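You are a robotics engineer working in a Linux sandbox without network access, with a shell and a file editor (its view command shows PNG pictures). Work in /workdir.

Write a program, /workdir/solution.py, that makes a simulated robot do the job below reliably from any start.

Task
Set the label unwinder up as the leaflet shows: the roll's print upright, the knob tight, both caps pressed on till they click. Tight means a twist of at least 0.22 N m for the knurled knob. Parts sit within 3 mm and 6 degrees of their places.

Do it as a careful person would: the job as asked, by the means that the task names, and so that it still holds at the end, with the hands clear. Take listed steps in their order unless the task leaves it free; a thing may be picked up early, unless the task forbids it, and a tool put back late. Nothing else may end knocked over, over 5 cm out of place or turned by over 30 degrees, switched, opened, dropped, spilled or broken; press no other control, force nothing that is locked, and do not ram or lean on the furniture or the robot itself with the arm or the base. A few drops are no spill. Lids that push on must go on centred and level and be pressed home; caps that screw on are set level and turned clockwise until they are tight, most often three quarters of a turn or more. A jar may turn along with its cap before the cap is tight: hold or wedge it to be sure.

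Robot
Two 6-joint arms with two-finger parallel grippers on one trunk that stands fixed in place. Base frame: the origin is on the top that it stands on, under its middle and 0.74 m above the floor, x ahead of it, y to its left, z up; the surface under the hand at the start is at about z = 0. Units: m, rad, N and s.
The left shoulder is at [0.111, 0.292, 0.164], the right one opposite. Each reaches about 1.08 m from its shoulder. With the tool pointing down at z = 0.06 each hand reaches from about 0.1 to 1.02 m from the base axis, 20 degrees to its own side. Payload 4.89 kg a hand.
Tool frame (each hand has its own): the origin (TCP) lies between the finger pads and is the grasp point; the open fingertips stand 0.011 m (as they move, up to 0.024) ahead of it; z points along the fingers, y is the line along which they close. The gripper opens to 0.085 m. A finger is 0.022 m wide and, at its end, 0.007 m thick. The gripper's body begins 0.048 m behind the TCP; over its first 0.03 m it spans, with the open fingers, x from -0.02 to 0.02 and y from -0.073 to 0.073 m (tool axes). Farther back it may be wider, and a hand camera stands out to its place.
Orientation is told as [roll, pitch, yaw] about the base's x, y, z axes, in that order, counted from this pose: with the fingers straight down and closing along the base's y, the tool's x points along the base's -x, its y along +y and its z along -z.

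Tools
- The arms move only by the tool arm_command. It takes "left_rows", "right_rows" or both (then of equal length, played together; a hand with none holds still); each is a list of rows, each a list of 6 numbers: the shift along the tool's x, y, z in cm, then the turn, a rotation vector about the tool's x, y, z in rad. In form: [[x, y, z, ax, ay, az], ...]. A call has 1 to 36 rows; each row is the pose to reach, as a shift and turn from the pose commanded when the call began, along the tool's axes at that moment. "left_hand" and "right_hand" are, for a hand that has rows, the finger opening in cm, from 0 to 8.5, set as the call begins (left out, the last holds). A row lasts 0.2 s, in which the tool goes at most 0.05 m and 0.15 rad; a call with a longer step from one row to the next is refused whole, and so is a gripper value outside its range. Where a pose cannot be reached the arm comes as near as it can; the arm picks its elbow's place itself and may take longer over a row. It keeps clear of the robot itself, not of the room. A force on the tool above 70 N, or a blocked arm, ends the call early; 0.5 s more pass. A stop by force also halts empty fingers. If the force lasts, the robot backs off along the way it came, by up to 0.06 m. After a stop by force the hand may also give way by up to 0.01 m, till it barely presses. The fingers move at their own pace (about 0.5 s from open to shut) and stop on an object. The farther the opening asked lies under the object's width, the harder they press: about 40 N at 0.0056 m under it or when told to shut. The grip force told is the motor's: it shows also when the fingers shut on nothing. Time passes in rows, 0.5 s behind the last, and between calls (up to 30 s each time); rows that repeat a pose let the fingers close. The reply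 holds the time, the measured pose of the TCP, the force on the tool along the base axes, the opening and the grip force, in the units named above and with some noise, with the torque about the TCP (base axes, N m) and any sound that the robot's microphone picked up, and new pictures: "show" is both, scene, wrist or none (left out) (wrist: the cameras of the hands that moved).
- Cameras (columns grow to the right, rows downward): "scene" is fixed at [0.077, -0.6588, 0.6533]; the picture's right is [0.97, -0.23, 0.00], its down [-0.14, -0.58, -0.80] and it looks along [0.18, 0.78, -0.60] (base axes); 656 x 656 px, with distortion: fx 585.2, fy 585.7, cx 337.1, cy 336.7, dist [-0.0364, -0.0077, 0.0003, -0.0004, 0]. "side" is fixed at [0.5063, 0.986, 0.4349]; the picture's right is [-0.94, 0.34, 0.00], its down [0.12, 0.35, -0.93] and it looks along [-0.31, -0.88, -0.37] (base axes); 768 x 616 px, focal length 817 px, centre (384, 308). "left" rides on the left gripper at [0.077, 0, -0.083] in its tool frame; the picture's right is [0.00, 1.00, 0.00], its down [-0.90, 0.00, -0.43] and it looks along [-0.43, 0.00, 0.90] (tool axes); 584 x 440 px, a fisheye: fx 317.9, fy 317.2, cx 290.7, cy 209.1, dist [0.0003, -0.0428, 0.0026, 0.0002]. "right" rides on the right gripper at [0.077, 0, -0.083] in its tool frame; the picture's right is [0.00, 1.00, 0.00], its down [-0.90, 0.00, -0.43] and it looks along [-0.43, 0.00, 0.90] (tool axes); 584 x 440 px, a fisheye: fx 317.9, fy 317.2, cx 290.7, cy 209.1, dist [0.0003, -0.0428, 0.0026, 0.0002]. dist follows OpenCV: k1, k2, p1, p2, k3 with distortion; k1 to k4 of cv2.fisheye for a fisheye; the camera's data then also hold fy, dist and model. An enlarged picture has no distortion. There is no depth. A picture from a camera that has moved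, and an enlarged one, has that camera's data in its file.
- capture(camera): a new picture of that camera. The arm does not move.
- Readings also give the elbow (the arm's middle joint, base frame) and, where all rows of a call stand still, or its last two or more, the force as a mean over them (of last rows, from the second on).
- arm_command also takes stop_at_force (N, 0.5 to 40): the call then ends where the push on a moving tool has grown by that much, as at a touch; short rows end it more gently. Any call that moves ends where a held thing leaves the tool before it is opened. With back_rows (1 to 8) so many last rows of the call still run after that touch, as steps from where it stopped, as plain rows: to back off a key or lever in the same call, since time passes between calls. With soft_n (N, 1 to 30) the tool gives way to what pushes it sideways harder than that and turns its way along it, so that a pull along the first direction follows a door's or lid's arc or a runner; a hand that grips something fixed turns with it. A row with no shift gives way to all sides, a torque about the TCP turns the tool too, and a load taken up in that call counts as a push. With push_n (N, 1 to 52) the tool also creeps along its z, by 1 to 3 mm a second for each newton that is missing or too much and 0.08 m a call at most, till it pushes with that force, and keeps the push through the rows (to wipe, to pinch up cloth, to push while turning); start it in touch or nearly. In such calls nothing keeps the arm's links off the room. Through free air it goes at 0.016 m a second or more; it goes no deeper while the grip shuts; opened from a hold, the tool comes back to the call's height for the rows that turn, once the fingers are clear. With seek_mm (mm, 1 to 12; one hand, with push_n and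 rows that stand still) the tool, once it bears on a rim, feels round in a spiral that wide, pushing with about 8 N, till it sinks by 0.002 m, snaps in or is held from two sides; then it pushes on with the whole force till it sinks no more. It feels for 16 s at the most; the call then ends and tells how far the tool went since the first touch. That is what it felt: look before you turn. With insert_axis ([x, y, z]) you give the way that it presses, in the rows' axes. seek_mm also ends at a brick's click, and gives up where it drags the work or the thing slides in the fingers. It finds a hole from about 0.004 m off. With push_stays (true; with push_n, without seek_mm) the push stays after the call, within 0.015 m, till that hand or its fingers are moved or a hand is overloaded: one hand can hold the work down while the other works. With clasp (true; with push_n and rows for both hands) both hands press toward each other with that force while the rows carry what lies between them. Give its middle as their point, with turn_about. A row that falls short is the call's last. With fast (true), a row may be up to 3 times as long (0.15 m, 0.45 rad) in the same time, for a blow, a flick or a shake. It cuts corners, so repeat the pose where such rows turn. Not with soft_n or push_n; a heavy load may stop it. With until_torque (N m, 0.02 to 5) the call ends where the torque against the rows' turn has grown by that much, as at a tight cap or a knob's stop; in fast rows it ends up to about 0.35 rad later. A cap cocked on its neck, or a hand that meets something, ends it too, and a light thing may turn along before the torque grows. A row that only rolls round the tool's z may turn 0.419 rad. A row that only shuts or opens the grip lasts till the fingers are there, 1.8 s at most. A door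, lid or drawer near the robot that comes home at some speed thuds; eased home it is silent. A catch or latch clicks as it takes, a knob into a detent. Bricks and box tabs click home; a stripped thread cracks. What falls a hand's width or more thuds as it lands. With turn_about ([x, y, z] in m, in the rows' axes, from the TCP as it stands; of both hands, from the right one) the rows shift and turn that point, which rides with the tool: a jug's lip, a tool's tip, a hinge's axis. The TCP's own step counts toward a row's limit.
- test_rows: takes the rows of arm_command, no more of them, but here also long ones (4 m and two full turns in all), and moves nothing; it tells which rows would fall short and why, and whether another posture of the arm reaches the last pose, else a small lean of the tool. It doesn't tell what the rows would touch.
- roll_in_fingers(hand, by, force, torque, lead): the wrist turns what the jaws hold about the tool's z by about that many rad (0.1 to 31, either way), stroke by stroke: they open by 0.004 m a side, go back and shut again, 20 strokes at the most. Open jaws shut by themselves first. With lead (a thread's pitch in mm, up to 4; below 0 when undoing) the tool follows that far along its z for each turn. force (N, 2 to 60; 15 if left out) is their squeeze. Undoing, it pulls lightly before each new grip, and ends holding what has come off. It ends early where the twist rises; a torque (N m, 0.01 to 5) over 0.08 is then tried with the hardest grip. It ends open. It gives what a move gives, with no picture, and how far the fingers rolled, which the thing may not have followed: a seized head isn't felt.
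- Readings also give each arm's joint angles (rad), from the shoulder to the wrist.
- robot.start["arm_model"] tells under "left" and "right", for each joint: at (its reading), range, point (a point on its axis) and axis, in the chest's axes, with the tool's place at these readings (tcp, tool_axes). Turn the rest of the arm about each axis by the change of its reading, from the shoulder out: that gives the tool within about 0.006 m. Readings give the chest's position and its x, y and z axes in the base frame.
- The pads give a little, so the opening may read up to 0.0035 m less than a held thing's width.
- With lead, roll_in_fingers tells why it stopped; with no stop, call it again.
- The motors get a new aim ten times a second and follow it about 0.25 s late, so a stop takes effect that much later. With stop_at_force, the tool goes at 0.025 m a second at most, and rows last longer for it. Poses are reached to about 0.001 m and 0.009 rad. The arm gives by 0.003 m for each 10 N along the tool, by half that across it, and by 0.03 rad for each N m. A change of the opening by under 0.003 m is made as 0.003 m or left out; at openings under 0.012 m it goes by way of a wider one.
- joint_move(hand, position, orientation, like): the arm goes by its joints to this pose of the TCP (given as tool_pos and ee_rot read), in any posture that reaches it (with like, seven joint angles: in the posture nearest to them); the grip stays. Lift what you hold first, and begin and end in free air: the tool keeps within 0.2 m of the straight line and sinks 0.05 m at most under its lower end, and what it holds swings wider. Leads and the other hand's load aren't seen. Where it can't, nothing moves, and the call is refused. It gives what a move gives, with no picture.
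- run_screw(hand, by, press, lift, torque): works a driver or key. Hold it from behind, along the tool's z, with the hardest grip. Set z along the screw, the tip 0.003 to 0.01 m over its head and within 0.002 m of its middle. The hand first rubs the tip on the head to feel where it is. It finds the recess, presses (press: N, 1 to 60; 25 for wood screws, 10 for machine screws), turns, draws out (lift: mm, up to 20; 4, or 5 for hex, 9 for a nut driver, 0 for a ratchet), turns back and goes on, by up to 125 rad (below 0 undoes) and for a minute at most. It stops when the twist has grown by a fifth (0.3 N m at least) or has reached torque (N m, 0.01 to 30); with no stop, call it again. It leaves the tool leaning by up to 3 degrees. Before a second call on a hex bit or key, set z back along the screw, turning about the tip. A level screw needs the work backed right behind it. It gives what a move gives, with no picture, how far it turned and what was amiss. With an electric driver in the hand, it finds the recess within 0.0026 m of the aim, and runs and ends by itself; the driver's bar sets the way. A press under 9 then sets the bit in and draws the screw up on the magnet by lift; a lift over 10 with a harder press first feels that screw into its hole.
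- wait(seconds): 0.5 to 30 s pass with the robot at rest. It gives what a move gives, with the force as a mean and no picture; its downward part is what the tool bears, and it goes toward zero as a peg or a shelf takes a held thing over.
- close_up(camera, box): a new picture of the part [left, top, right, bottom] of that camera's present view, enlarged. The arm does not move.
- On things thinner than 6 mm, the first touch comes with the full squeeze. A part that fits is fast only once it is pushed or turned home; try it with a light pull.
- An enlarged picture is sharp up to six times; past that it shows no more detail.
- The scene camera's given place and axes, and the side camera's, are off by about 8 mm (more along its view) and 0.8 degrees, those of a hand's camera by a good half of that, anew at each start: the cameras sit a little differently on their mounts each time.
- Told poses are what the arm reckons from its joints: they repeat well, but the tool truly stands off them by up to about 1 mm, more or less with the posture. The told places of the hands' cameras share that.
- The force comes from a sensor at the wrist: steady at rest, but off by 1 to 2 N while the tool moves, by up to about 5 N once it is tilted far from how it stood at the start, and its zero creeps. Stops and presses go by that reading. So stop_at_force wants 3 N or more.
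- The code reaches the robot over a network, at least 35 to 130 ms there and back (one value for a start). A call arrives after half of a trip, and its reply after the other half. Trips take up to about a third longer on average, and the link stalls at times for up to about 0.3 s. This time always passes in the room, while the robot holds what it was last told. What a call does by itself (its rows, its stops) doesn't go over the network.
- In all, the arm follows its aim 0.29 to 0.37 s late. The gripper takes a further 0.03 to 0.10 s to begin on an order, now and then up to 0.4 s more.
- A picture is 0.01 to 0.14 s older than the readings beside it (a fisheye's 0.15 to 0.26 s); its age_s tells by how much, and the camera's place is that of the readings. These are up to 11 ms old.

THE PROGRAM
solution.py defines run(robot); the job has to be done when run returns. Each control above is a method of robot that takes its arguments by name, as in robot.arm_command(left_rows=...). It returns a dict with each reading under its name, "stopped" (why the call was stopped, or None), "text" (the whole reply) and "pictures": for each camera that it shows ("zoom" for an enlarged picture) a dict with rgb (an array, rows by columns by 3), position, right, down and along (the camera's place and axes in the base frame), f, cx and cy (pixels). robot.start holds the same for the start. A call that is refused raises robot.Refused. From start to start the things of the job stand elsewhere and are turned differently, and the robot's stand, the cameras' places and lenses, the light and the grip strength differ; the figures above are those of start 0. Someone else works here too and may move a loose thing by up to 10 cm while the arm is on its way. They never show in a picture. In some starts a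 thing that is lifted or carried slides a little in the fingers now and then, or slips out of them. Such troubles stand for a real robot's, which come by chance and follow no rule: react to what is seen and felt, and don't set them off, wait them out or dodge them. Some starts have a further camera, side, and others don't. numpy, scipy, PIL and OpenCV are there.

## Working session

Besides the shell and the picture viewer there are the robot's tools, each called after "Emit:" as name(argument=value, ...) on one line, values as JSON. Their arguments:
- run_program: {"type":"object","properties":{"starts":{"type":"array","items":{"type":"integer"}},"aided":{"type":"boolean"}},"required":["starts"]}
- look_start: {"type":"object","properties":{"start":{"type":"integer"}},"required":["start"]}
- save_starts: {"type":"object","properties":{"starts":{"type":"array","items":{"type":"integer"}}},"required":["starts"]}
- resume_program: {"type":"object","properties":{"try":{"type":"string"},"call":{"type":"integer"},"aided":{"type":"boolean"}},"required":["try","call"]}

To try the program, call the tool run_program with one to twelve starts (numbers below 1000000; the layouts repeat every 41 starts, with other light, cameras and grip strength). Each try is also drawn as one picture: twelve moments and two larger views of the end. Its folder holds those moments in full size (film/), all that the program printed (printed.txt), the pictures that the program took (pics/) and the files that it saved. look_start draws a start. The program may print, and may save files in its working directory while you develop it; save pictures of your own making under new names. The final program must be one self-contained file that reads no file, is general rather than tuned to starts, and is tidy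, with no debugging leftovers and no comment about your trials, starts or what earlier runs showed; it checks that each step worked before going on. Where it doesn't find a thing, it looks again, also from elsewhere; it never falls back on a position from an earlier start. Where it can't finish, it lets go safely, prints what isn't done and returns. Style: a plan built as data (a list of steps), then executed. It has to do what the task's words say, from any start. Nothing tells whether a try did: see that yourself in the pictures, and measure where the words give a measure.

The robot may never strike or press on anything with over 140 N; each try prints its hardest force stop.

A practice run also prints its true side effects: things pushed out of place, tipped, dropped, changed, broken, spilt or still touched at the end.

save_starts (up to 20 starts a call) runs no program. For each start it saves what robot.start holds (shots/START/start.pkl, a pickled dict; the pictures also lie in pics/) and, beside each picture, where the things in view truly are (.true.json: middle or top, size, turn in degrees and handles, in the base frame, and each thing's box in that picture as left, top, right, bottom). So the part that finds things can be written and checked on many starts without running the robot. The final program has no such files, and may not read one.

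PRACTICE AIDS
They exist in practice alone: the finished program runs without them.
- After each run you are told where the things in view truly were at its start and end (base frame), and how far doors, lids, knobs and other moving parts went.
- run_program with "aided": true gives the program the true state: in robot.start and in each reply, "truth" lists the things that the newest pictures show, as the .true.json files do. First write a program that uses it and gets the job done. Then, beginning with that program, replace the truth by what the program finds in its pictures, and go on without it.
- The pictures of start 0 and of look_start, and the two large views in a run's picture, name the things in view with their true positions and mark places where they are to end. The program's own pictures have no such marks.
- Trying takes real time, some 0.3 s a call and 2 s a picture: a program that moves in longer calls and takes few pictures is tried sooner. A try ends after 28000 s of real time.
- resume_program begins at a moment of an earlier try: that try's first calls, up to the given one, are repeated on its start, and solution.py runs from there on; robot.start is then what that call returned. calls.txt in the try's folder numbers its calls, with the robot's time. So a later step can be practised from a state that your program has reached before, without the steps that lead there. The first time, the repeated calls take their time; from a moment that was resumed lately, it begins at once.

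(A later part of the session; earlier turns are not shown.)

```bash
cd /workdir/dev; cat src/00_head.py src/10_view.py src/12_fit.py src/14_things.py
```

```text
"""Sets the label unwinder up as its leaflet shows.

The hand cameras find the base plate, the leaflet and the loose parts.  Each
hand's camera is calibrated on the base plate.  PLAN then lists the leaflet's
steps; each is done by the arm that has the most room, and is checked by touch,
sound and sight before the next begins.
"""
import contextlib
import itertools
from dataclasses import dataclass, field, replace

import cv2
import numpy as np
from scipy.ndimage import gaussian_filter1d, maximum_filter
from scipy.spatial.transform import Rotation

UP = np.array([0.0, 0.0, 1.0])


class Trouble(Exception):
    """A step did not work out; the message says what was seen or felt."""


class NoWay(Trouble):
    """An arm cannot get to a pose, and has not moved."""


def wrap(angle):
    return (angle + np.pi) % (2 * np.pi) - np.pi


def norm(v):
    return np.linalg.norm(v, axis=-1)


def unit(v):
    return v / (norm(v)[..., None] + 1e-12)


def heading(angle):
    """Level unit vectors at these angles from the base's x."""
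    angle = np.asarray(angle, float)
    return np.stack([np.cos(angle), np.sin(angle), np.zeros_like(angle)], -1)


def turn_z(angle):
    return Rotation.from_rotvec(angle * UP).as_matrix()


# ---------------------------------------------------------------- pictures

class View:
    """A picture and its camera; mount is the camera's shift and turn from where it is told to be."""

    def __init__(self, picture, mount=np.zeros(6)):
        self.picture = picture
        self.rgb = np.asarray(picture["rgb"], np.float32) if "rgb" in picture else None
        self.blind = None if self.rgb is None else np.zeros(self.rgb.shape[:2], np.uint8)
        self.remount(mount)

    def remount(self, mount):
        told = np.array([self.picture[key] for key in ("right", "down", "along")], float).T
        self.position = np.asarray(self.picture["position"], float) + told @ mount[:3]
        self.axes = told @ Rotation.from_rotvec(mount[3:]).as_matrix()
        return self

    def project(self, points):
        lens = self.picture
        x, y, z = np.moveaxis((np.asarray(points) - self.position) @ self.axes, -1, 0)
        if lens.get("model") == "fisheye":
            off_axis = np.hypot(x, y) + 1e-12
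            angle = np.minimum(np.arctan2(off_axis, z), 1.3)
            scale = angle * np.polyval([*lens["dist"][::-1], 1], angle ** 2) / off_axis
        else:
            scale = 1 / np.maximum(z, 1e-4)
        return np.stack([lens["f"] * x * scale + lens["cx"], lens.get("fy", lens["f"]) * y * scale + lens["cy"]], -1)

    def rays(self, pixels):
        lens = self.picture
        flat = (np.asarray(pixels, float) - [lens["cx"], lens["cy"]]) / [lens["f"], lens.get("fy", lens["f"])]
        if lens.get("model") == "fisheye":
            angles = np.linspace(0, 1.3, 200)
            angle = np.interp(norm(flat), angles * np.polyval([*lens["dist"][::-1], 1], angles ** 2), angles)
            flat = unit(flat) * np.tan(angle)[..., None]
        return unit(np.concatenate([flat, np.ones_like(flat[..., :1])], -1)) @ self.axes.T

    def blot(self, corners):
        """Leaves out the part of the picture that a solid with these corners covers."""
        outline = cv2.convexHull(np.clip(self.project(corners), -9999, 9999).round().astype(np.int32))
        cv2.fillConvexPoly(self.blind, outline, 1)

    def shows(self, pixels):
        inside = ((pixels >= 4) & (pixels <= np.array(self.rgb.shape[1::-1]) - 5)).all(-1)
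        return inside & (self.sample(pixels, self.blind) == 0)

    def sample(self, pixels, image=None):
        """The picture's colours at an array of pixels with one or two axes."""
        grid = np.clip(pixels, -9, 9999).astype(np.float32)
        grid = grid[None] if grid.ndim == 2 else grid
        image = self.rgb if image is None else image
        colours = cv2.remap(image, grid[..., 0], grid[..., 1], cv2.INTER_LINEAR, borderMode=cv2.BORDER_REPLICATE)
        return colours[0] if np.ndim(pixels) == 2 else colours


# ---------------------------------------------------------------- fitting shapes to edges
# A placing is [x, y, z, slant, tilt, yaw] of a thing's foot: it is turned by the yaw, then slanted
# about its own x and then tilted about its own y.

FAINTEST_EDGE = 0.12        # weaker steps in colour are taken for grain


def placing(x, y, z=0.0, yaw=0.0):
    return np.array([x, y, z, 0.0, 0.0, yaw])


def placing_axes(place):
    return Rotation.from_euler("ZXY", place[[5, 3, 4]]).as_matrix()


def placed(place, points):
    return np.asarray(points) @ placing_axes(place).T + place[:3]


def ring(radius, z, count=36, centre=(0.0, 0.0)):
    """Points on a level circle and the circle's direction at each."""
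    angles = (np.arange(count) + 0.5) * 2 * np.pi / count
    return np.hstack([radius * heading(angles) + [*centre, z], heading(angles + np.pi / 2)])


def line(start, end, count):
    """Points on a straight edge, short of its ends, and its direction at each."""
    start, end = np.array(start, float), np.array(end, float)
    points = start + ((np.arange(count) + 0.5) / count)[:, None] * (end - start)
    return np.hstack([points, np.tile(unit(end - start), (count, 1))])


@dataclass
class Shape:
    """The edges of a thing: level circles, mouths of bores, round rods with two flanks, boxes, sheets and lines."""
    rings: list = field(default_factory=list)       # x, y, radius, z, number of points
    mouths: list = field(default_factory=list)      # radius, z, 1 if it faces up or -1 if down
    rods: list = field(default_factory=list)        # x, y, radius, foot, top
    boxes: list = field(default_factory=list)       # x, half length, half width, foot, top
    sheets: list = field(default_factory=list)      # half thickness, corners [x, z] anticlockwise, yaw
    lines: list = field(default_factory=list)       # start, end, number of points
    sunk: float = -1.0                              # what lies under this height is hidden

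    def edges(self, eye):
        """Points on the edges seen from the eye (in the thing's frame) with their directions."""
        edges = [ring(radius, z, count, (x, y)) for x, y, radius, z, count in self.rings]
        edges += [ring(radius, z) for radius, z, way in self.mouths if way * unit(eye - z * UP)[2] > 0.25]
        edges += [line(*entry) for entry in self.lines]
        for x, y, radius, foot, top in self.rods:
            bearing = np.arctan2(eye[1] - y, eye[0] - x)
            spread = np.arccos(min(radius / (np.hypot(eye[0] - x, eye[1] - y) + 1e-9), 1))
            if top - foot > 0.008 and spread > 0.9:
                for flank in radius * heading([bearing - spread, bearing + spread]):
                    edges.append(line(flank + [x, y, foot], flank + [x, y, top], int((top - foot) / 0.006) + 2))
        for x, length, width, foot, top in self.boxes:
            corners = np.array([[x - length, -width, 0], [x + length, -width, 0],
                                [x + length, width, 0], [x - length, width, 0]])
            for start, end in zip(corners, np.roll(corners, -1, 0)):
                faces_eye = np.cross(end - start, UP) @ (eye - start) > 0
                z = foot if faces_eye and foot == 0 else top
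                edges.append(line(start + z * UP, end + z * UP, int(np.sqrt(norm(end - start)) * 70)))
        for half, corners, yaw in self.sheets:
            starts = np.insert(corners, 1, 0, axis=1) @ turn_z(yaw).T
            ends, across = np.roll(starts, -1, 0), half * heading(yaw + np.pi / 2)
            faces_eye = (np.cross(across, ends - starts) * (eye - starts)).sum(1) > 0
            edge_on = abs(unit(eye) @ across) < 0.3 * half
            for start, end, side, side_before in zip(starts, ends, faces_eye, np.roll(faces_eye, 1)):
                if edge_on and (side or side_before):
                    edges.append(line(start - 0.6 * across, start + 0.6 * across, 10))
                if norm(end - start) > 0.01:
                    edges += [line(start + way * across, end + way * across, 12)
                              for way in (-1, 1) if side or way * eye @ across > half ** 2]
        edges = np.vstack(edges)
        return edges[self.in_sight(edges[:, :3], eye) & (edges[:, 2] > self.sunk)]

    def in_sight(self, points, eye):
        """Which points no rod hides from the eye."""
        seen, run = np.ones(len(points), bool), eye - points
        for x, y, radius, foot, top in self.rods:
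            start = points[:, :2] - [x, y]
            enters, leaves = np.sort(([[foot], [top]] - points[:, 2]) / (run[:, 2] + 1e-12), axis=0)
            nearest = -(start * run[:, :2]).sum(1) / ((run[:, :2] ** 2).sum(1) + 1e-12)
            share = np.clip(nearest, np.maximum(enters, 0), leaves)
            seen &= (leaves < 1e-4) | (norm(start + share[:, None] * run[:, :2]) > radius - 0.0001)
        return seen

    def outline(self, view, place):
        edges = self.edges((view.position - place[:3]) @ placing_axes(place))
        return edges[view.shows(view.project(placed(place, edges[:, :3])))]


def edge_pixels(view, place, edges):
    """Where the edges lie in the picture, and their directions there."""
    pixels = view.project(placed(place, edges[:, :3]))
    return pixels, unit(view.project(placed(place, edges[:, :3] + 1e-4 * edges[:, 3:])) - pixels)


def nearest_edges(view, place, edges, reach):
    """The strongest step in colour across each edge within reach (m): found, its pixel, its normal."""
    pixels, along = edge_pixels(view, place, edges)
    across = along[:, ::-1] * [-1, 1]
    reach = max(reach * view.picture["f"] / norm(place[:3] - view.position), 1.5)
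    offsets = np.arange(-int(2 * reach) - 6, int(2 * reach) + 7) / 2
    grid = pixels[:, None] + offsets[:, None] * across[:, None]
    profile = sum(view.sample(grid + shift * along[:, None]) for shift in (-2, -1, 0, 1, 2)) / 5
    slope = norm(gaussian_filter1d(np.sqrt(profile + 8), 1.8, axis=1, order=1))
    peaks = ((slope[:, 1:-1] >= np.maximum(slope[:, :-2], FAINTEST_EDGE)) & (slope[:, 1:-1] > slope[:, 2:])
             & (np.abs(offsets[1:-1]) <= reach))
    merit = peaks * np.sqrt(slope[:, 1:-1]) * np.exp(-0.7 * (offsets[1:-1] / reach) ** 2)
    best, row = merit.argmax(1) + 1, np.arange(len(edges))
    before, at, after = slope[row, best - 1], slope[row, best], slope[row, best + 1]
    offset = offsets[best] + 0.25 * (after - before) / np.maximum(2 * at - before - after, 1e-9)
    return merit.max(1) > 0, pixels + offset[:, None] * across, across


def fit(shape, views, place, freedom, reaches, mount=None, mount_freedom=np.zeros(6)):
    """Fits a placing, and the camera's mount if it is left free, to the edges in the views.

    The freedoms tell how far each number may be off.  Gives the placing, the
    mount and the share of the shape's edges that were met.
    """
    guess = np.r_[place, np.zeros(6) if mount is None else mount]
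    basis = np.diag(np.r_[freedom, mount_freedom])
    basis = basis[basis.any(1)]

    def misfits(values):
        if mount is not None:
            for view in views:
                view.remount(values[6:])
        return np.concatenate([((view.project(placed(values[:6], points)) - pixels) * across).sum(1)
                               for view, points, pixels, across in matches])

    change = np.zeros(len(basis))
    for reach in reaches:
        values, matches, total = guess + change @ basis, [], 0
        for view in views:
            edges = shape.outline(view, values[:6])
            if len(edges) < 8:
                continue
            found, pixels, across = nearest_edges(view, values[:6], edges, reach)
            pixel_size = norm(values[:3] - view.position) / view.picture["f"]
            matches.append((view, edges[found, :3], pixels[found], across[found] * pixel_size))
            total += len(edges)
        if not matches:
            return guess[:6], guess[6:], 0.0
        gaps = misfits(values)
        slopes = np.array([misfits(values + 1e-3 * row) - gaps for row in basis]).T / 1e-3
        step = np.zeros(len(basis))
        for _ in range(8):
            weights = 1 / ((0.3 * reach) ** 2 + (gaps + slopes @ step) ** 2)
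            step = -np.linalg.solve(slopes.T * weights @ slopes + np.eye(len(basis)),
                                    slopes.T * weights @ gaps + change)
        change += step
        gaps = misfits(guess + change @ basis)
    values = guess + change @ basis
    return values[:6], values[6:], np.sum(np.abs(gaps) < 0.6 * reaches[-1]) / total


def best_fit(shape, view, starts, freedom, reach=0.003):
    """The best of the fits begun at several placings: its placing and the share of edges met."""
    reaches = [reach, 0.002, 0.001, 0.0005, 0.0003]
    place, _, met = max((fit(shape, [view], start, freedom, reaches) for start in starts), key=lambda entry: entry[2])
    return place, met


def apparent_shift(shape, view, before, after):
    """How far the shape's edges move across the view (m) between two placings."""
    points = shape.outline(view, before)[:, :3]
    pixels = norm(view.project(placed(after, points)) - view.project(placed(before, points)))
    return np.sqrt(np.mean(pixels ** 2)) * norm(before[:3] - view.position) / view.picture["f"]


# ---------------------------------------------------------------- the things

# The base plate's frame: x runs from the spindle's end to the slot's end.
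SPINDLE, WHITE_PIN, BLUE_PIN, SLOT = (-0.065, 0.0), (0.06, -0.035), (0.03, 0.04), (0.112, 0.0)
PLATE_SPAN = np.array([0.135, 0.07])
PLATE_TOP, COLLAR_TOP, SLOT_TOP, PIN_TOP, SPINDLE_TOP = 0.01, 0.016, 0.026, 0.074, 0.094
PLATE = Shape(
    rings=[(*SPINDLE, 0.0138, COLLAR_TOP, 40), (*SPINDLE, 0.003, SPINDLE_TOP, 16),
           *[(*pin, 0.0078, COLLAR_TOP, 24) for pin in (WHITE_PIN, BLUE_PIN)],
           *[(*pin, 0.0019, PIN_TOP, 10) for pin in (WHITE_PIN, BLUE_PIN)]],
    rods=[(*SPINDLE, 0.006, COLLAR_TOP, 0.082), *[(*pin, 0.004, COLLAR_TOP, 0.065) for pin in (WHITE_PIN, BLUE_PIN)]],
    boxes=[(0, 0.1348, 0.0698, 0, PLATE_TOP - 0.0005), (SLOT[0], 0.0092, 0.0371, PLATE_TOP, SLOT_TOP)])

LEAFLET_WIDTH, LEAFLET_HEIGHT, LEAFLET_LEAN = 0.42, 0.265, 0.49


def on_leaflet(left, up):
    return np.array([up * np.sin(LEAFLET_LEAN), left, up * np.cos(LEAFLET_LEAN)])


# The leaflet is known by its sheet's edges and its dark plan view with the red knob in it.
LEAFLET_KNOB = on_leaflet(-0.068, 0.048)
LEAFLET = Shape(lines=[(on_leaflet(*start), on_leaflet(*end), count) for start, end, count in [
    ((-0.167, 0.0125), (-0.0335, 0.0125), 20), ((-0.167, 0.0813), (-0.0335, 0.0813), 20),
    ((-0.167, 0.0125), (-0.167, 0.0813), 14), ((-0.0335, 0.0125), (-0.0335, 0.0813), 14),
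    ((-0.21, 0), (0.21, 0), 20), ((-0.21, 0), (-0.21, 0.12), 6), ((0.21, 0), (0.21, 0.12), 6)]])


@dataclass
class Pattern:
    """How a thing looks from above: its rims and coloured patches, all at one height."""
    level: float
    rims: np.ndarray
    patches: list           # colours and the points where they lie
    turns: float = 0.0      # the range of yaws in which it looks different
    coarse: int = 1         # how many times coarser than usual the search for it may be


@dataclass(eq=False)
class Kind:
    """A kind of part: how it looks, how big it is and where the fingers take it. They close along its y."""
    shape: Shape
    span: tuple             # half its size along x and y
    height: float
    width: float            # between the fingers
    tips: float             # the fingertips' height over its foot
    standing: Pattern
    lying: list             # how it may look when it has fallen
    rests: tuple = (0.0,)   # the tilts at which it stays put on the table
    reversible: bool = False
    foot: float = 0.0       # how high over the table it stands while loose
    fallen: "Kind" = None   # the same part as it is taken when it has fallen over
    most_askew: float = np.pi       # how far the fingers may slope against its axis
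    sight_error: float = 0.003      # how far off its seat it may seem while it sits there

    @property
    def radius(self):
        return max(self.span)

    @property
    def round(self):
        return self.span[0] == self.span[1]

    @property
    def flanged(self):
        return self.round and self.radius > self.width

    @property
    def waist(self):
        """The height of the middle of its bulk."""
        return 0.0015 if self.flanged else self.height / 2

    @property
    def balls(self):
        """Balls [x, y, z, radius] that fill it out."""
        spread = heading(np.arange(8) * np.pi / 4)[:, :2] * np.maximum(np.array(self.span) - 0.008, 0)
        return [(x, y, z, 0.008) for x, y in spread for z in (0.008, self.height - 0.008)]

    @property
    def body(self):
        """Upright cylinders [x, y, radius, top] that enclose it."""
        if self.round:
            return [(0, 0, self.width / 2, self.height), (0, 0, self.radius, 0.003)]
        return [(*share * np.array(self.span), 0.005, self.height) for share in np.linspace(-0.9, 0.9, 8)]

    def middle(self, place):
        return placed(place, self.waist * UP)

    def heights(self, place):
        """The heights of the points of its hull."""
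        if self.round:
            hull = np.vstack([radius * heading(YAWS) + z * UP for _, _, radius, top in self.body for z in (0, top)])
        else:
            hull = list(itertools.product(*np.outer(self.span, [-1, 1]), (0, self.height)))
        return placed(place, hull)[:, 2]

    def lowest(self, place):
        return self.heights(place).min()

    def resting(self, point, tilt, yaw):
        """Its placing with that tilt and yaw, lowest at the point's height and with its middle over it."""
        place = np.array([0, 0, 0, 0, tilt, yaw])
        return np.r_[point - [*self.middle(place)[:2], self.lowest(place)], place[3:]]

    def turned(self, place, turn):
        """The placing turned about the part's middle, by a rotation in its own axes."""
        axes = placing_axes(place) @ turn
        yaw, slant, tilt = Rotation.from_matrix(axes).as_euler("ZXY")
        return np.r_[self.middle(place) - self.waist * axes[:, 2], slant, tilt, yaw]

    def retold(self, place):
        """The placings that look the same as this one and in which level jaws can take the part."""
        rises = placing_axes(place)[2]
        if self.round:
            turns = [turn_z(np.arctan2(rises[1], rises[0]) + yaw) for yaw in YAWS]
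        else:
            normal = np.eye(3)[np.argmin(self.span)]
            turns = [Rotation.from_rotvec(quarter * np.pi / 2 * normal).as_matrix() @ turn_z(yaw)
                     for quarter in range(4) for yaw in (0, np.pi)]
        if self.reversible:
            turns += [turn @ UPSIDE_DOWN for turn in turns]
        places = [self.turned(place, turn) for turn in turns if abs(rises @ turn[:, 1]) < 0.2]
        least = min((abs(place[4]) for place in places), default=0)
        return [place for place in places if abs(place[4]) < least + 0.5]

    def retold_like(self, place, model):
        """Of the placings that look the same as this one, that which is turned most like the model."""
        return max(self.retold(place), key=lambda place: np.sum(placing_axes(place) * placing_axes(model)))

    def settled(self, place, level):
        """The placing made exact if the part plainly rests on a level support at that height."""
        axes = placing_axes(place)
        for tilt in self.rests:
            off = abs(np.arccos(axes[2, 2]) - tilt) if self.round else norm(axes[2, 1:])
            if off < 0.07 and abs(self.lowest(place) - level) < 0.003:
                return self.resting(np.r_[self.middle(place)[:2], level], tilt, np.arctan2(axes[1, 2], axes[0, 2]))
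        return place


def rings_at(*radii):
    return np.vstack([ring(radius, 0, 32) for radius in radii])


def rectangle(length, width, middle=0.0):
    corners = np.array([[-1, -1, 0], [1, -1, 0], [1, 1, 0], [-1, 1, 0]]) * [length / 2, width / 2, 0] + [middle, 0, 0]
    return np.vstack([line(start, end, int(norm(end - start) / 0.002) + 1)
                      for start, end in zip(corners, np.roll(corners, -1, 0))])


def on_its_side(length, width, colour):
    return [Pattern(width / 2, rectangle(length, width), [(colour, rectangle(0.6 * length, 0.6 * width))], np.pi)]


def leaning_flange(colour):
    rims = [rings_at(0.05) * np.tile([share, 1, 1], 2) for share in np.arange(0.25, 0.9, 0.125)]
    return [Pattern(np.sqrt(0.05 ** 2 - rim[:, 0].max() ** 2), rim, [(colour, 0.7 * rim)], np.pi, 2) for rim in rims]


def peel_edge(yaw):
    along, across = heading(yaw), 0.0017 * heading(yaw + np.pi / 2)
    rims = np.vstack([line(side - 0.03 * along, side + 0.03 * along, 24) for side in (-across, across)])
    return Pattern(0.06, rims, [("orange", line(-0.028 * along, 0.028 * along, 24))], np.pi)


def turned_part(rings, mouths, rods):
    return Shape([(0, 0, radius, z, 40) for radius, z in rings], mouths, [(0, 0, *entry) for entry in rods])


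def both_ends(mouths, height):
    return [entry for radius, depth in mouths for entry in ((radius, depth, -1), (radius, height - depth, 1))]


def roller(colour):
    shape = turned_part([(0.013, 0.0007), (0.013, 0.0493)], both_ends([(0.0058, 0), (0.00455, 0.0012)], 0.05),
                        [(0.013, 0.002, 0.048)])
    top = Pattern(0.049, rings_at(0.013, 0.0048), [(colour, rings_at(0.009)), ("hole", rings_at(0.0015))])
    return Kind(shape, (0.013, 0.013), 0.05, 0.026, 0.02, top, on_its_side(0.05, 0.026, colour), ANY_WAY[:2], True)


YAWS = np.arange(24) * np.pi / 12
UPSIDE_DOWN = np.diag([-1, 1, -1])
ANY_WAY = (0.0, np.pi / 2, np.pi)

HUB = Kind(turned_part([(0.05, 0.0027), (0.0105, 0.05)], [(0.0066, 0.0496, 1), (0.0066, 0, -1), (0.05, 0.0002, -1)],
                       [(0.0125, 0.003, 0.048), (0.05, 0.0004, 0.0026)]),
           (0.05, 0.05), 0.05, 0.025, 0.022, Pattern(0.003, rings_at(0.05), [("orange", rings_at(0.03, 0.043))]),
           leaning_flange("orange"), most_askew=1.65)
COVER = Kind(turned_part([(0.05, 0.0027), (0.0157, 0.0175)], [(0.0066, 0.0175, 1)], [(0.016, 0.003, 0.017)]),
             (0.05, 0.05), 0.018, 0.032, 0.0055, Pattern(0.003, rings_at(0.05), [("black", rings_at(0.03, 0.043))]),
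             leaning_flange("black"), most_askew=0.55)
ROLL = Kind(turned_part([(0.029, 0), (0.029, 0.046)], both_ends([(0.015, 0), (0.013, 0.0004)], 0.046),
                        [(0.029, 0.001, 0.045)]),
            (0.029, 0.029), 0.046, 0.058, 0.02,
            Pattern(0.046, rings_at(0.029, 0.0145),
                    [("white", rings_at(0.019, 0.025)), ("hole", rings_at(0.005, 0.01))]),
            [Pattern(0.029, rectangle(0.046, 0.058), [("leaf", rectangle(0.004, 0.04, -0.018))], 2 * np.pi)], ANY_WAY)
KNOB = Kind(turned_part([(0.0164, 0.017), (0.0164, 0.0053), (0.0095, 0)],
                        both_ends([(0.0052, 0), (0.0042, 0.001)], 0.017),
                        [(0.016, 0.0058, 0.015), (0.0095, 0.0015, 0.0058)]),
            (0.0165, 0.0165), 0.017, 0.033, 0.003, Pattern(0.017, rings_at(0.0165), [("red", rings_at(0.009, 0.013))]),
            on_its_side(0.012, 0.033, "red"), ANY_WAY, sight_error=0.004)
CAP = Kind(turned_part([(0.008, 0.016), (0.01, 0.014), (0.01, 0.0002)], [(0.005, 0, -1)], [(0.01, 0.001, 0.0135)]),
           (0.01, 0.01), 0.016, 0.02, 0.003, Pattern(0.014, rings_at(0.01), [("green", rings_at(0.003, 0.007))]),
           on_its_side(0.016, 0.02, "green"), ANY_WAY)
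WHITE_ROLLER, BLUE_ROLLER = roller("white"), roller("blue")

# The peel plate is taken by its faces from its stand, and by its edges when it lies flat.
PEEL_CORNERS = [(-0.028, 0), (0.028, 0), (0.03, 0.002), (0.03, 0.058), (0.028, 0.06), (-0.028, 0.06),
                (-0.03, 0.058), (-0.03, 0.002)]
PEEL_FACE = Pattern(0.003, rectangle(0.06, 0.06), [("orange", rectangle(0.035, 0.035))], np.pi / 2)
FLAT_PEEL_PLATE = Kind(Shape(sheets=[(0.0015, PEEL_CORNERS, np.pi / 2)]), (0.0015, 0.03), 0.06, 0.06, 0.03,
                       peel_edge(np.pi / 2), [PEEL_FACE], rests=(np.pi / 2,), sight_error=0.006)
PEEL_PLATE = Kind(Shape(sheets=[(0.0015, PEEL_CORNERS, 0)]), (0.03, 0.0015), 0.06, 0.003, 0.032,
                  peel_edge(0), [PEEL_FACE], rests=(), foot=0.006, fallen=FLAT_PEEL_PLATE, sight_error=0.006)
STAND = [(x, 0, 0.025, 0.01) for x in (-0.018, 0, 0.018)]
```

```bash
cd /workdir/dev; cat src/16_find.py src/40_scene.py src/60_steps.py src/90_run.py
```

```text
# ---------------------------------------------------------------- finding things

HUES = {"orange": (41, 14, 0.35), "red": (0, 16, 0.3), "green": (143, 22, 0.28), "blue": (221, 14, 0.38),
        "leaf": (100, 30, 0.3)}


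def table_tone(view):
    """The middling colour of the picture's upper half, which is mostly bare table."""
    return np.median(view.rgb[:len(view.rgb) // 2].reshape(-1, 3), axis=0)


def coloured(rgb, tone, name):
    """Which pixels have that colour, given the table's tone in the picture."""
    hue, saturation, value = np.moveaxis(cv2.cvtColor((rgb / tone).astype(np.float32), cv2.COLOR_RGB2HSV), -1, 0)
    if name in HUES:
        middle, spread, least = HUES[name]
        return (np.abs((hue - middle + 180) % 360 - 180) < spread) & (saturation > least) & (value > 0.2)
    if name == "white":
        return (saturation < 0.22) & (value > 0.7)
    if name == "black":
        return (saturation < 0.33) & (value < 0.9)
    brightest = cv2.dilate(value, np.ones((13, 13), np.uint8))
    return (value < 0.8 * brightest) | (value < 0.5)


class Flat:
    """A picture laid onto the level plane at height z, round the place under its camera."""

    def __init__(self, view, z, step):
        reach = 1.15 * (view.position[2] - z)
        low = np.maximum(view.position[:2] - reach, [-0.09, -2])
        high = np.minimum(view.position[:2] + reach, [0.72, 2])
        self.grid = np.stack([*np.meshgrid(*[np.arange(a, b, step) for a, b in zip(low, high)], indexing="ij")], -1)
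        pixels = view.project(np.dstack([self.grid, np.full(self.grid.shape[:2], z)]))
        self.step, self.tone = step, table_tone(view)
        self.seen = view.shows(pixels) & (norm(self.grid - view.position[:2]) < reach)
        self.rgb = view.sample(pixels)
        roots = cv2.GaussianBlur(np.sqrt(self.rgb + 8), (0, 0), 0.6)
        along_x, along_y = np.gradient(roots, axis=(0, 1))
        strength = ((along_x ** 2 + along_y ** 2).sum(-1) + 0.03) / np.maximum(self.seen, 1e-9)
        self.edges = [((along_x ** 2 - along_y ** 2).sum(-1) / strength).astype(np.float32),
                      (2 * (along_x * along_y).sum(-1) / strength).astype(np.float32)]

    def gather(self, image, points, weights=1.0):
        """The weighted mean of the image over a pattern of points, wherever the pattern is put."""
        half = int(np.abs(points[:, :2]).max() / self.step) + 1
        kernel = np.zeros((2 * half + 1, 2 * half + 1), np.float32)
        np.add.at(kernel, tuple((np.round(points[:, :2] / self.step).astype(int) + half).T), weights / len(points))
        return cv2.filter2D(image, -1, kernel, borderType=cv2.BORDER_CONSTANT)

    def matches(self, rims, patches, yaws, least):
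        """Places (score, x, y, yaw) where both the rims and the coloured patches show."""
        masks = [(coloured(self.rgb, self.tone, name) & self.seen).astype(np.float32) for name, _ in patches]
        scores = []
        for yaw in yaws:
            turn = turn_z(yaw).T
            doubled = 2 * (np.arctan2(rims[:, 4], rims[:, 3]) + yaw)
            score = -sum(self.gather(image, rims[:, :3] @ turn, part(doubled))
                         for image, part in zip(self.edges, (np.cos, np.sin)))
            for mask, (_, points) in zip(masks, patches):
                score *= self.gather(mask, points[:, :3] @ turn) ** 2
            scores.append(score)
        best, which = np.max(scores, 0), np.argmax(scores, 0)
        peaks = np.argwhere((best > least) & (best == maximum_filter(best, int(0.03 / self.step))))
        return sorted(((best[i, j], *self.grid[i, j], yaws[which[i, j]]) for i, j in peaks), reverse=True)[:8]


def find_plate(views):
    """The base plate's rough placing, or None."""
    rims = rectangle(*2 * PLATE_SPAN)
    best = (0.35, None)
    for view in views:
        flat = Flat(view, PLATE_TOP, 0.004)
        for _, x, y, yaw in flat.matches(rims, [("black", 0.85 * rims)], np.arange(0, np.pi, 0.05), 0.3)[:2]:
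            for half_turn in (0, np.pi):
                place, _, met = fit(PLATE, [view], placing(x, y, 0, wrap(yaw + half_turn)),
                                    [0.01, 0.01, 0.005, 0, 0, 0.05], [0.006, 0.004, 0.003, 0.002])
                best = max(best, (met, place * [1, 1, 0, 0, 0, 1]), key=lambda entry: entry[0])
    return best[1]


def find_leaflet(views):
    """The placing of the middle of the leaflet's foot edge, or None."""
    best = (0.6, None)
    for view in views:
        red = coloured(view.rgb, table_tone(view), "red").astype(np.uint8)
        _, _, sizes, middles = cv2.connectedComponentsWithStats(red)
        for pixel in middles[(sizes[:, 4] > 30) & (sizes[:, 4] < 2000)]:
            ray = view.rays(pixel)
            knob = view.position + ray * (LEAFLET_KNOB[2] - view.position[2]) / min(ray[2], -0.01)
            if not 0.35 < knob[0] < 0.75 or ray[2] > -0.6:
                continue
            for yaw in np.arange(-0.4, 0.41, 0.1):
                start = placing(*(knob - turn_z(yaw) @ LEAFLET_KNOB)[:2], 0, yaw)
                place, _, met = fit(LEAFLET, [view], start, [0.01, 0.01, 0.006, 0, 0, 0.1], [0.008, 0.005, 0.003])
                best = max(best, (met, place * [1, 1, 0, 0, 0, 1]), key=lambda entry: entry[0])
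    return best[1]


def sightings(view, pattern, foot=0.0):
    """Places (score, x, y, yaw) where the picture seems to show the pattern."""
    step = pattern.coarse * (0.0015 if view.position[2] > 0.3 else 0.001)
    yaws = np.arange(0, pattern.turns + 0.01, pattern.coarse * 0.08)
    return Flat(view, foot + pattern.level, step).matches(pattern.rims, pattern.patches, yaws, 0.15)


def likeliest(entries, least):
    """Of sightings in several pictures, those that stand for different places, the likeliest first."""
    groups = []
    for entry in sorted(entries, reverse=True):
        group = next((group for group in groups if norm(np.subtract(group[0], entry)[1:3]) < 0.018), None)
        if group:
            group.append(entry)
        elif entry[0] > least:
            groups.append([entry])
    return [group[0] for group in sorted(groups, key=lambda group: -sum(entry[0] ** 3 for entry in group[:3]))]


def shows_colour(view, tone, pattern, place):
    """Whether the view shows a standing part's colour on its top, at that placing."""
    colour, points = pattern.patches[0]
    pixels = view.project(placed(place, points[:, :3] + pattern.level * UP))
    shown = view.shows(pixels)
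    return np.sum(shown & coloured(view.sample(pixels[None]), tone, colour)[0]) > shown.sum() / 2


def print_reversed(views, place):
    """Whether the roll's green band shows at its upper end in that placing; it belongs at its foot."""
    lead = 0.0
    for view, (z, sign) in itertools.product(views, ((0.005, -1), (ROLL.height - 0.005, 1))):
        points = ring(ROLL.radius, z)[:, :3]
        eye = (view.position - place[:3]) @ placing_axes(place)
        pixels = view.project(placed(place, points))
        red, green, blue = view.sample(pixels).T
        shown = view.shows(pixels) & ROLL.shape.in_sight(points, eye)
        lead += sign * np.sum(shown & (green > 1.2 * np.maximum(red, blue)))
    return lead > 0


def fit_fallen(kind, views, point):
    """Fits a part that may lie any way near that point of its support: its placing and the share of edges met."""
    tilts = np.arange(0, kind.most_askew + 0.9 if kind.flanged else max([0.4, *kind.rests]) + 0.01, np.pi / 8)
    starts = [kind.resting(point + kind.foot * UP, tilt, yaw)
              for tilt in tilts for yaw in (YAWS[:1] if kind.round and np.sin(tilt) < 0.1 else YAWS)]
    freedom = [0.01, 0.01, 0.006, 0.2, 0.2, 0.2]
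    reaches = [0.014, 0.01] * kind.flanged + [0.007, 0.005, 0.003, 0.002]
    fits = sorted((fit(kind.shape, views, start, freedom, reaches) for start in starts), key=lambda entry: -entry[2])
    fits = [fit(kind.shape, views, place, freedom, [0.003, 0.002, 0.001, 0.0007, 0.0005]) for place, _, _ in fits[:12]]
    place, _, met = max(fits, key=lambda entry: entry[2])
    if kind is ROLL and print_reversed(views, place):
        place = kind.turned(place, UPSIDE_DOWN)
    return place, met


# ---------------------------------------------------------------- knowing where things are

SURVEY_HEIGHT = 0.39
SURVEY = {"right": [(0.33, -0.2, 0, 0), (0.4, -0.18, 0, 0.42), (0.4, 0.05, 0, 0.42), (0.33, 0.05, 0, 0),
                    (0.33, 0.28, 0, 0), (0.25, 0.22, 1.3, 0.1)],
          "left": [(0.33, 0.2, 0, 0), (0.36, 0.47, 0, 0), (0.42, 0.45, 0, 0.42), (0.4, 0.7, 0, 0.42),
                   (0.33, 0.72, 0, 0)]}       # x, y, yaw and lean of poses that between them show the table
SURVEY_SHIFTS = [(0, 0, 0), (0.03, 0.1, 0.02), (-0.03, -0.1, 0.02)]     # for a first look and for further ones


@dataclass(eq=False)
class Part:
    name: str
    kind: Kind
    place: np.ndarray = None    # where it is loose on the bench; None while it is held, fitted or lost
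    last_at: np.ndarray = None  # the point of the table where it was last known to be
    loose: bool = True
    disturbed: bool = False     # it may no longer stand as it was laid out


class Scene:
    """The base plate and the parts, as last seen."""

    def __init__(self, rig, parts):
        self.rig, self.room, self.parts = rig, rig.room, parts

    @property
    def plate(self):
        return self.room.plate

    @property
    def arms(self):
        """The arms whose cameras are calibrated, the one at work first."""
        return sorted((arm for arm in self.rig.arms if arm.plate is not None), key=lambda arm: arm.resting)

    def overview(self, shift):
        """Pictures of the whole table, each with the arm that took it."""
        pictures = []
        for arm in sorted(self.rig.arms, key=lambda arm: arm.resting):
            for x, y, yaw, lean in SURVEY[arm.name]:
                with contextlib.suppress(NoWay):
                    arm.go(shifted(np.array([x, y, SURVEY_HEIGHT, yaw, lean]), shift), floor=SURVEY_HEIGHT - 0.1)
                    pictures.append((arm, arm.snap()))
        return pictures

    def survey(self):
        """Finds the leaflet, the base plate and the parts, and calibrates both cameras."""
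        pictures = []
        for shift in SURVEY_SHIFTS:
            pictures += self.overview(shift)
            views = [view for _, view in pictures]
            self.room.leaflet, plate = find_leaflet(views), find_plate(views)
            if self.room.leaflet is not None and plate is not None:
                break
        print("SURVEY", len(views), self.room.leaflet, plate)  #DBG
        self.mark_plate(plate)
        for arm in self.rig.arms[::-1]:
            self.calibrate(arm)
        if not self.arms:
            raise Trouble("no camera shows the base plate clearly")
        self.update([view.remount(arm.mount) for arm, view in pictures])

    def mark_plate(self, plate):
        if plate is None:
            raise Trouble("the base plate is not to be seen")
        self.room.plate = plate
        self.room.mark(SPINDLE, plate, [(*SPINDLE, 0.007, SPINDLE_TOP), (*SPINDLE, 0.014, COLLAR_TOP)])
        self.room.mark(SLOT, plate, [(SLOT[0], y, 0.012, SLOT_TOP) for y in np.linspace(-0.028, 0.028, 5)])
        for pin in (WHITE_PIN, BLUE_PIN):
            self.room.mark(pin, plate, [(*pin, 0.005, PIN_TOP), (*pin, 0.008, COLLAR_TOP)])

    def calibrate(self, arm):
        """Looks at the base plate from several sides, to fit it and the camera's mount together."""
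        views = []
        for along, height, turn in ((-0.09, 0.17, -2.1), (0.09, 0.16, -0.7), (-0.07, 0.22, 0.7), (0.09, 0.17, 2.1)):
            point = placed(self.plate, [along, 0, height])
            if arm.visit(point, arm.easy_yaw(point) + turn):
                views.append(arm.look(PLATE, self.plate, 0.005))
        plate, mount = self.plate, arm.mount
        for shape, reaches in ((Shape(boxes=PLATE.boxes[:1]), [0.03, 0.02, 0.012, 0.008, 0.005, 0.003]),
                               (PLATE, [0.003, 0.002, 0.001, 0.0007, 0.0005])):
            plate, mount, met = fit(shape, views, plate, [0.02, 0.02, 0, 0, 0, 0.03], reaches,
                                    mount, [0.006, 0.006, 0.008, 0.01, 0.01, 0.01])
        print("CAL", arm.name, len(views), plate[[0,1,5]], mount, round(met,2))  #DBG
        if len(views) > 1 and met > 0.35:
            arm.mount, arm.plate = mount, plate
            self.mark_plate(plate)

    def put(self, part, place):
        kind, part.place = part.kind, place
        if place is not None:
            part.last_at = kind.middle(place)[:2]
        if place is not None and abs(place[4]) > 0.5:
            body = [(0, 0, max(kind.radius, kind.height / 2), kind.heights(place).max())]
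            self.room.mark(part.name, placing(*part.last_at), body)
        else:
            self.room.mark(part.name, place, kind.body)
            if place is not None and kind.foot:
                self.room.mark("stand", place, STAND)

    def off_bench(self, point):
        """Whether that point of the table is beyond the job's bench, or under the leaflet or the robot."""
        columns = [(arm.shoulder[:2], 0.085) for arm in self.rig.arms] + [((0, 0), 0.045)]
        return (abs(point[1] - self.plate[1]) > BENCH_HALF_WIDTH or self.room.leaflet_gap(np.r_[point, 0.02]) < 0
                or any(norm(point - middle) < radius for middle, radius in columns))

    def taken(self, point, kind):
        """Whether such a part cannot stand at that point of the table."""
        larger = [part for part in self.parts
                  if part.place is not None and part.kind.radius > kind.radius and part.kind.round]
        return (self.off_bench(point) or self.room.plate_gap(np.r_[point, 0]) < 0
                or any(norm(point - part.place[:2]) < part.kind.radius + 0.005 for part in larger))

    def update(self, views):
        """Moves the standing parts to where the views show them; gives the parts that were seen."""
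        seen, standing = [], [part for part in self.parts if part.loose and not part.disturbed]
        for kind in sorted({part.kind: None for part in standing}, key=lambda kind: (not kind.round, -kind.radius)):
            parts = [part for part in standing if part.kind is kind]
            entries = likeliest([entry for view in views for entry in sightings(view, kind.standing, kind.foot)], 0.5)
            entries = [entry for entry in entries if not self.taken(np.array(entry[1:3]), kind)]
            pairs = [(0 if part.place is None else norm(entry[1:3] - part.place[:2]), rank, part)
                     for rank, entry in enumerate(entries) for part in parts]
            pairs.sort(key=lambda pair: pair[0] + 0.03 * pair[1] + 0.1 * (pair[2].place is None))
            used = set()
            for way, rank, part in pairs:
                score, x, y, yaw = entries[rank]
                furthest = 0.15 if score > 0.7 else 0.012       # only a clear sighting moves a part
                if way < furthest and rank not in used and part not in seen:
                    used.add(rank)
                    seen.append(part)
                    self.put(part, placing(x, y, kind.foot, yaw))
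        return seen

    def support(self, point):
        """The height of what a part lies on at that point: a fitted flange, the base plate or the table."""
        flanges = [top for *middle, radius, top in self.room.posts[SPINDLE]
                   if radius > ROLL.radius and norm(np.subtract(point, middle)) < radius]
        return max(flanges, default=PLATE_TOP if self.room.plate_gap(np.r_[point, 0]) < 0 else 0)

    def traces(self, views, kind):
        """Points where the views show something like such a part, standing or lying, apart from what is known."""
        entries, flange = [], self.support(placed(self.plate, [*SPINDLE, 0])[:2])
        for view in views:
            entries += [entry for pattern in (kind.standing, *kind.lying) for entry in sightings(view, pattern, flange)
                        if self.support(entry[1:3]) == flange]
            for name, posts in self.room.posts.items():
                for x, y, radius, top in posts if name != "stand" else []:
                    view.blot(np.vstack([ring(radius, z, 12, (x, y))[:, :3] for z in (0, top)]))
            entries += sightings(view, kind.standing, kind.foot)
            entries += [entry for pattern in kind.lying for entry in sightings(view, pattern)]
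        print("   traces", np.round(likeliest(entries, 0.2)[:5], 3).tolist())  #DBG
        return [np.r_[x, y] for _, x, y, _ in likeliest(entries, 0.2) if not self.off_bench(np.r_[x, y])]

    def look_down(self, point, height, turns=(0, 1, -1, 2, -2)):
        """Brings a camera about that high over the point, at one of these wrist turns; gives its arm, or None."""
        for arm, turn in itertools.product(self.arms, turns):
            yaw = arm.easy_yaw(point) + turn
            if arm.visit(np.r_[point, height] + CAMERA_PLACE[0] * heading(yaw) + CAMERA_PLACE[2] * UP, yaw):
                return arm
        return None

    def study(self, part, point):
        """Looks closely from several sides at what lies at the point; tells whether it is the part, and notes how."""
        arm = self.look_down(point, 0.24 + self.support(point))
        near = [trace for trace in self.traces([arm.snap()], part.kind) if norm(trace - point) < 0.04] if arm else []
        if not near:
            return False
        point = np.r_[near[0], self.support(near[0])]
        views = [arm.look(part.kind.shape, placing(*point), 0.035)]
        for yaw in arm.easy_yaw(point) + np.array([0, 2.1, -2.1, 1.05, -1.05]):
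            if len(views) < 4 and arm.visit(point - 0.05 * heading(yaw) + 0.14 * UP, yaw):
                views.append(arm.look(part.kind.shape, placing(*point), 0.035))
        fits = [(*fit_fallen(kind, views, point), kind) for kind in (part.kind, part.kind.fallen) if kind]
        place, met, kind = max(fits, key=lambda entry: entry[1])
        print("   STUDY", part.name, len(views), kind.middle(place), place[3:], round(met, 2))  #DBG
        if met > 0.45:
            part.kind = kind
            self.put(part, kind.settled(place, point[2]))
        return met > 0.45

    def outlooks(self, point):
        """Sets of pictures, taken as they are asked for: of the table round the point, then of the whole table."""
        arms = (self.look_down(point, 0.36, turns) for turns in ((0, 0.5, -0.5), (2.1, 1.5), (-2.1, -1.5)))
        yield [arm.snap() for arm in arms if arm]
        for shift in SURVEY_SHIFTS[:2]:
            yield [view for _, view in self.overview(shift)]

    def locate(self, part):
        """Finds a part that has fallen or gone: round the point where it was last, or else anywhere on the bench."""
        part.disturbed = True
        for views in self.outlooks(self.plate[:2] if part.last_at is None else part.last_at):
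            self.update(views)
            if any(self.study(part, trace) for trace in self.traces(views, part.kind)[:3]):
                return
        raise Trouble(f"the {part.name} is not to be seen")


# ---------------------------------------------------------------- fastening
# Each begins with the part held just over its seat, or with an open hand over the part on its seat.

THREAD_PITCH = 1.25         # mm
KNOB_TORQUE = 0.33          # N m, well over the 0.22 that counts as tight


def short_of(arm, height):
    """How far the held part's foot is above that height."""
    return arm.hold.place_at(arm.pose)[2] - height


def clicked(arm):
    sounds = [sound for sound in arm.rig.sounds if sound in ("snap", "pop")]
    return sounds[-1:] == ["snap"]


def lower(fitter, arm, height, slack, force):
    """Lowers the held part till it bears within slack of that height, feeling for the way in if need be."""
    for _ in range(3):
        touched = arm.probe(shifted(arm.pose, -(short_of(arm, height) + 0.004) * UP), force)
        touched = touched or arm.read("contact_force")[2] > 0.7 * force
        print("   lower", touched, round(short_of(arm, height) * 1000, 1), arm.rig.reply.get("heard"))  #DBG
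        if clicked(arm):
            return
        if not holds(arm) or not touched or short_of(arm, height) > slack:
            fitter.check_hold(arm)
        if short_of(arm, height) < -0.0035:
            break
        if touched and short_of(arm, height) < slack:
            return
        if touched:
            slack = max(slack, 0.004)
            arm.command([arm.pose] * 3, push_n=force + 2, seek_mm=4, insert_axis=(-UP @ arm.axes).tolist())
            print("   SEEK", round(short_of(arm, height) * 1000, 1), arm.rig.reply["stopped"])  #DBG
    raise Trouble(f"the {arm.hold.part.name} does not go on")


def take_on_seat(fitter, arm, step):
    """Takes a part that is on its seat already with the hovering fingers."""
    kind, place = step.part.kind, fitter.seen_at_seat(arm, step)
    if place is None:
        raise Trouble(f"the {step.part.name} does not show at its seat")
    height = step.home if abs(place[2] - step.home) < kind.sight_error else place[2]
    place = placing(*step.place(arm)[:2], height, arm.pose[3])
    if arm.probe(grip_pose(arm, kind, place, 0), 5):
        raise Trouble(f"the fingers do not get round the {step.part.name}")
    seize(arm, step.part, place)


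def slide_on(fitter, arm, step):
    """Slides a part onto its seat till it is felt to be home."""
    if not arm.hold:
        take_on_seat(fitter, arm, step)
    lower(fitter, arm, step.home, 0.0018, 8)
    fitter.let_go(arm)


def press_on(fitter, arm, step):
    """Presses a cap on till it clicks: in the fingers, and if that is not enough, from above."""
    if arm.hold:
        lower(fitter, arm, step.home, 0.005, 14)
        fitter.let_go(arm)
    if clicked(arm):
        return
    top = step.place(arm)[:3] + step.part.kind.height * UP
    pose = backed_off(np.r_[top, arm.pose[3:]], fingertip(0))
    arm.grip(0)
    arm.move(shifted(pose, 0.02 * UP))
    arm.probe(shifted(pose, -0.015 * UP), 32)
    print("   TOP PRESS", (arm.pose - pose)[2], arm.read("contact_force"), arm.rig.sounds)  #DBG
    arm.move(shifted(pose, 0.05 * UP))
    arm.grip(step.part.kind.width + SLACK)
    if not clicked(arm):
        raise Trouble(f"the {step.part.name} does not click")


def run_down(arm, step):
    """Rolls the knob down its thread till it binds; gives how far short of home its turns have left it."""
    to_go = short_of(arm, step.home)
    home = shifted(arm.pose, -to_go * UP)
    for _ in range(6):
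        reply = arm.rig.call("roll_in_fingers", hand=arm.name, by=28, force=20, torque=KNOB_TORQUE, lead=THREAD_PITCH)
        to_go = max(to_go - reply["fingers rolled"] / (2 * np.pi) * THREAD_PITCH / 1000, 0)
        print("   roll", reply["fingers rolled"], reply["stopped"], round(to_go * 1000, 1), round(short_of(arm, step.home) * 1000, 1))  #DBG
        arm.move(np.r_[home[:3] + to_go * UP, arm.pose[3], home[4]])
        if reply["stopped"]:
            break
    return to_go


def screw_on(fitter, arm, step):
    """Sets the knob on its thread, turns it till it is tight, and tries it with a last twist."""
    if arm.hold:
        lower(fitter, arm, step.mouth - 0.003, 0.0018, 5)
    else:
        take_on_seat(fitter, arm, step)
    to_go = run_down(arm, step)
    arm.grip(step.part.kind.width - SQUEEZE)
    before = arm.pose
    twisted = arm.command([before - [0, 0, 0, 0.02 * row, 0] for row in range(1, 11)], until_torque=0.9 * KNOB_TORQUE)
    print("   twist", twisted["stopped"], (arm.pose - before)[3], arm.read("wrist_torque"))  #DBG
    tight = "torque" in (twisted["stopped"] or "")
    if tight and to_go > 0.004:
        arm.rig.call("roll_in_fingers", hand=arm.name, by=-28, force=20, lead=-THREAD_PITCH)
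        raise Trouble(f"the {step.part.name} sat askew on its thread")
    fitter.let_go(arm)
    if not tight:
        raise Trouble(f"the {step.part.name} does not come tight")


# ---------------------------------------------------------------- the job

PLAN = [
    # part, its kind, its seat, its foot's height at the seat's mouth and at home, how it goes on, most lean
    ("hub flange", HUB, SPINDLE, SPINDLE_TOP, COLLAR_TOP, slide_on, 0.35),
    ("label roll", ROLL, SPINDLE, SPINDLE_TOP, 0.019, slide_on, 0.35),
    ("cover flange", COVER, SPINDLE, SPINDLE_TOP, 0.066, slide_on, 0.35),
    ("knob", KNOB, SPINDLE, SPINDLE_TOP, 0.084, screw_on, 0.04),
    ("white roller", WHITE_ROLLER, WHITE_PIN, PIN_TOP, COLLAR_TOP, slide_on, 0.35),
    ("blue roller", BLUE_ROLLER, BLUE_PIN, PIN_TOP, COLLAR_TOP, slide_on, 0.35),
    ("white roller's cap", CAP, WHITE_PIN, PIN_TOP, 0.0665, press_on, 0.2),
    ("blue roller's cap", CAP, BLUE_PIN, PIN_TOP, 0.0665, press_on, 0.2),
    ("peel plate", PEEL_PLATE, SLOT, SLOT_TOP, PLATE_TOP, slide_on, 0.95),
]
ATTEMPTS = 6


def carry_out(fitter, step):
    """Does one step, and goes about it afresh after a mishap."""
    fitter.rig.sounds.clear()
    for attempt in range(ATTEMPTS):
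        try:
            arm = fitter.recover(step) if attempt else None
            if arm is None:
                arm = fitter.fetch(step)
                fitter.present(arm, step)
            step.fasten(fitter, arm, step)
            fitter.confirm(arm, step)
            return
        except Trouble as trouble:
            print(f"Mishap: {trouble}.")
            if "not to be seen" in str(trouble): break  #DBG
    raise Trouble(f"the {step.part.name} could not be fitted")


def give_up(fitter, step):
    """Leaves a part that is still held on the table."""
    with contextlib.suppress(Trouble):
        arm = fitter.withdraw()
        if arm:
            fitter.set_down(arm, step, np.inf)


def run(robot):
    rig = Rig(robot)
    steps = [Step(Part(name, kind), *rest) for name, kind, *rest in PLAN]
    scene = Scene(rig, [step.part for step in steps])
    fitter = Fitter(scene)
    try:
        scene.survey()
        while steps:
            carry_out(fitter, steps[0])
            steps.pop(0)
        print("The label unwinder is set up.")
    except Exception as trouble:        # whatever went wrong, the hands still have to come clear
        print(f"Stopped: {trouble}. Not done: {', '.join(step.part.name for step in steps)}.")
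        give_up(fitter, steps[0])
    for arm in rig.arms:
        with contextlib.suppress(Trouble):
            arm.retire()
```

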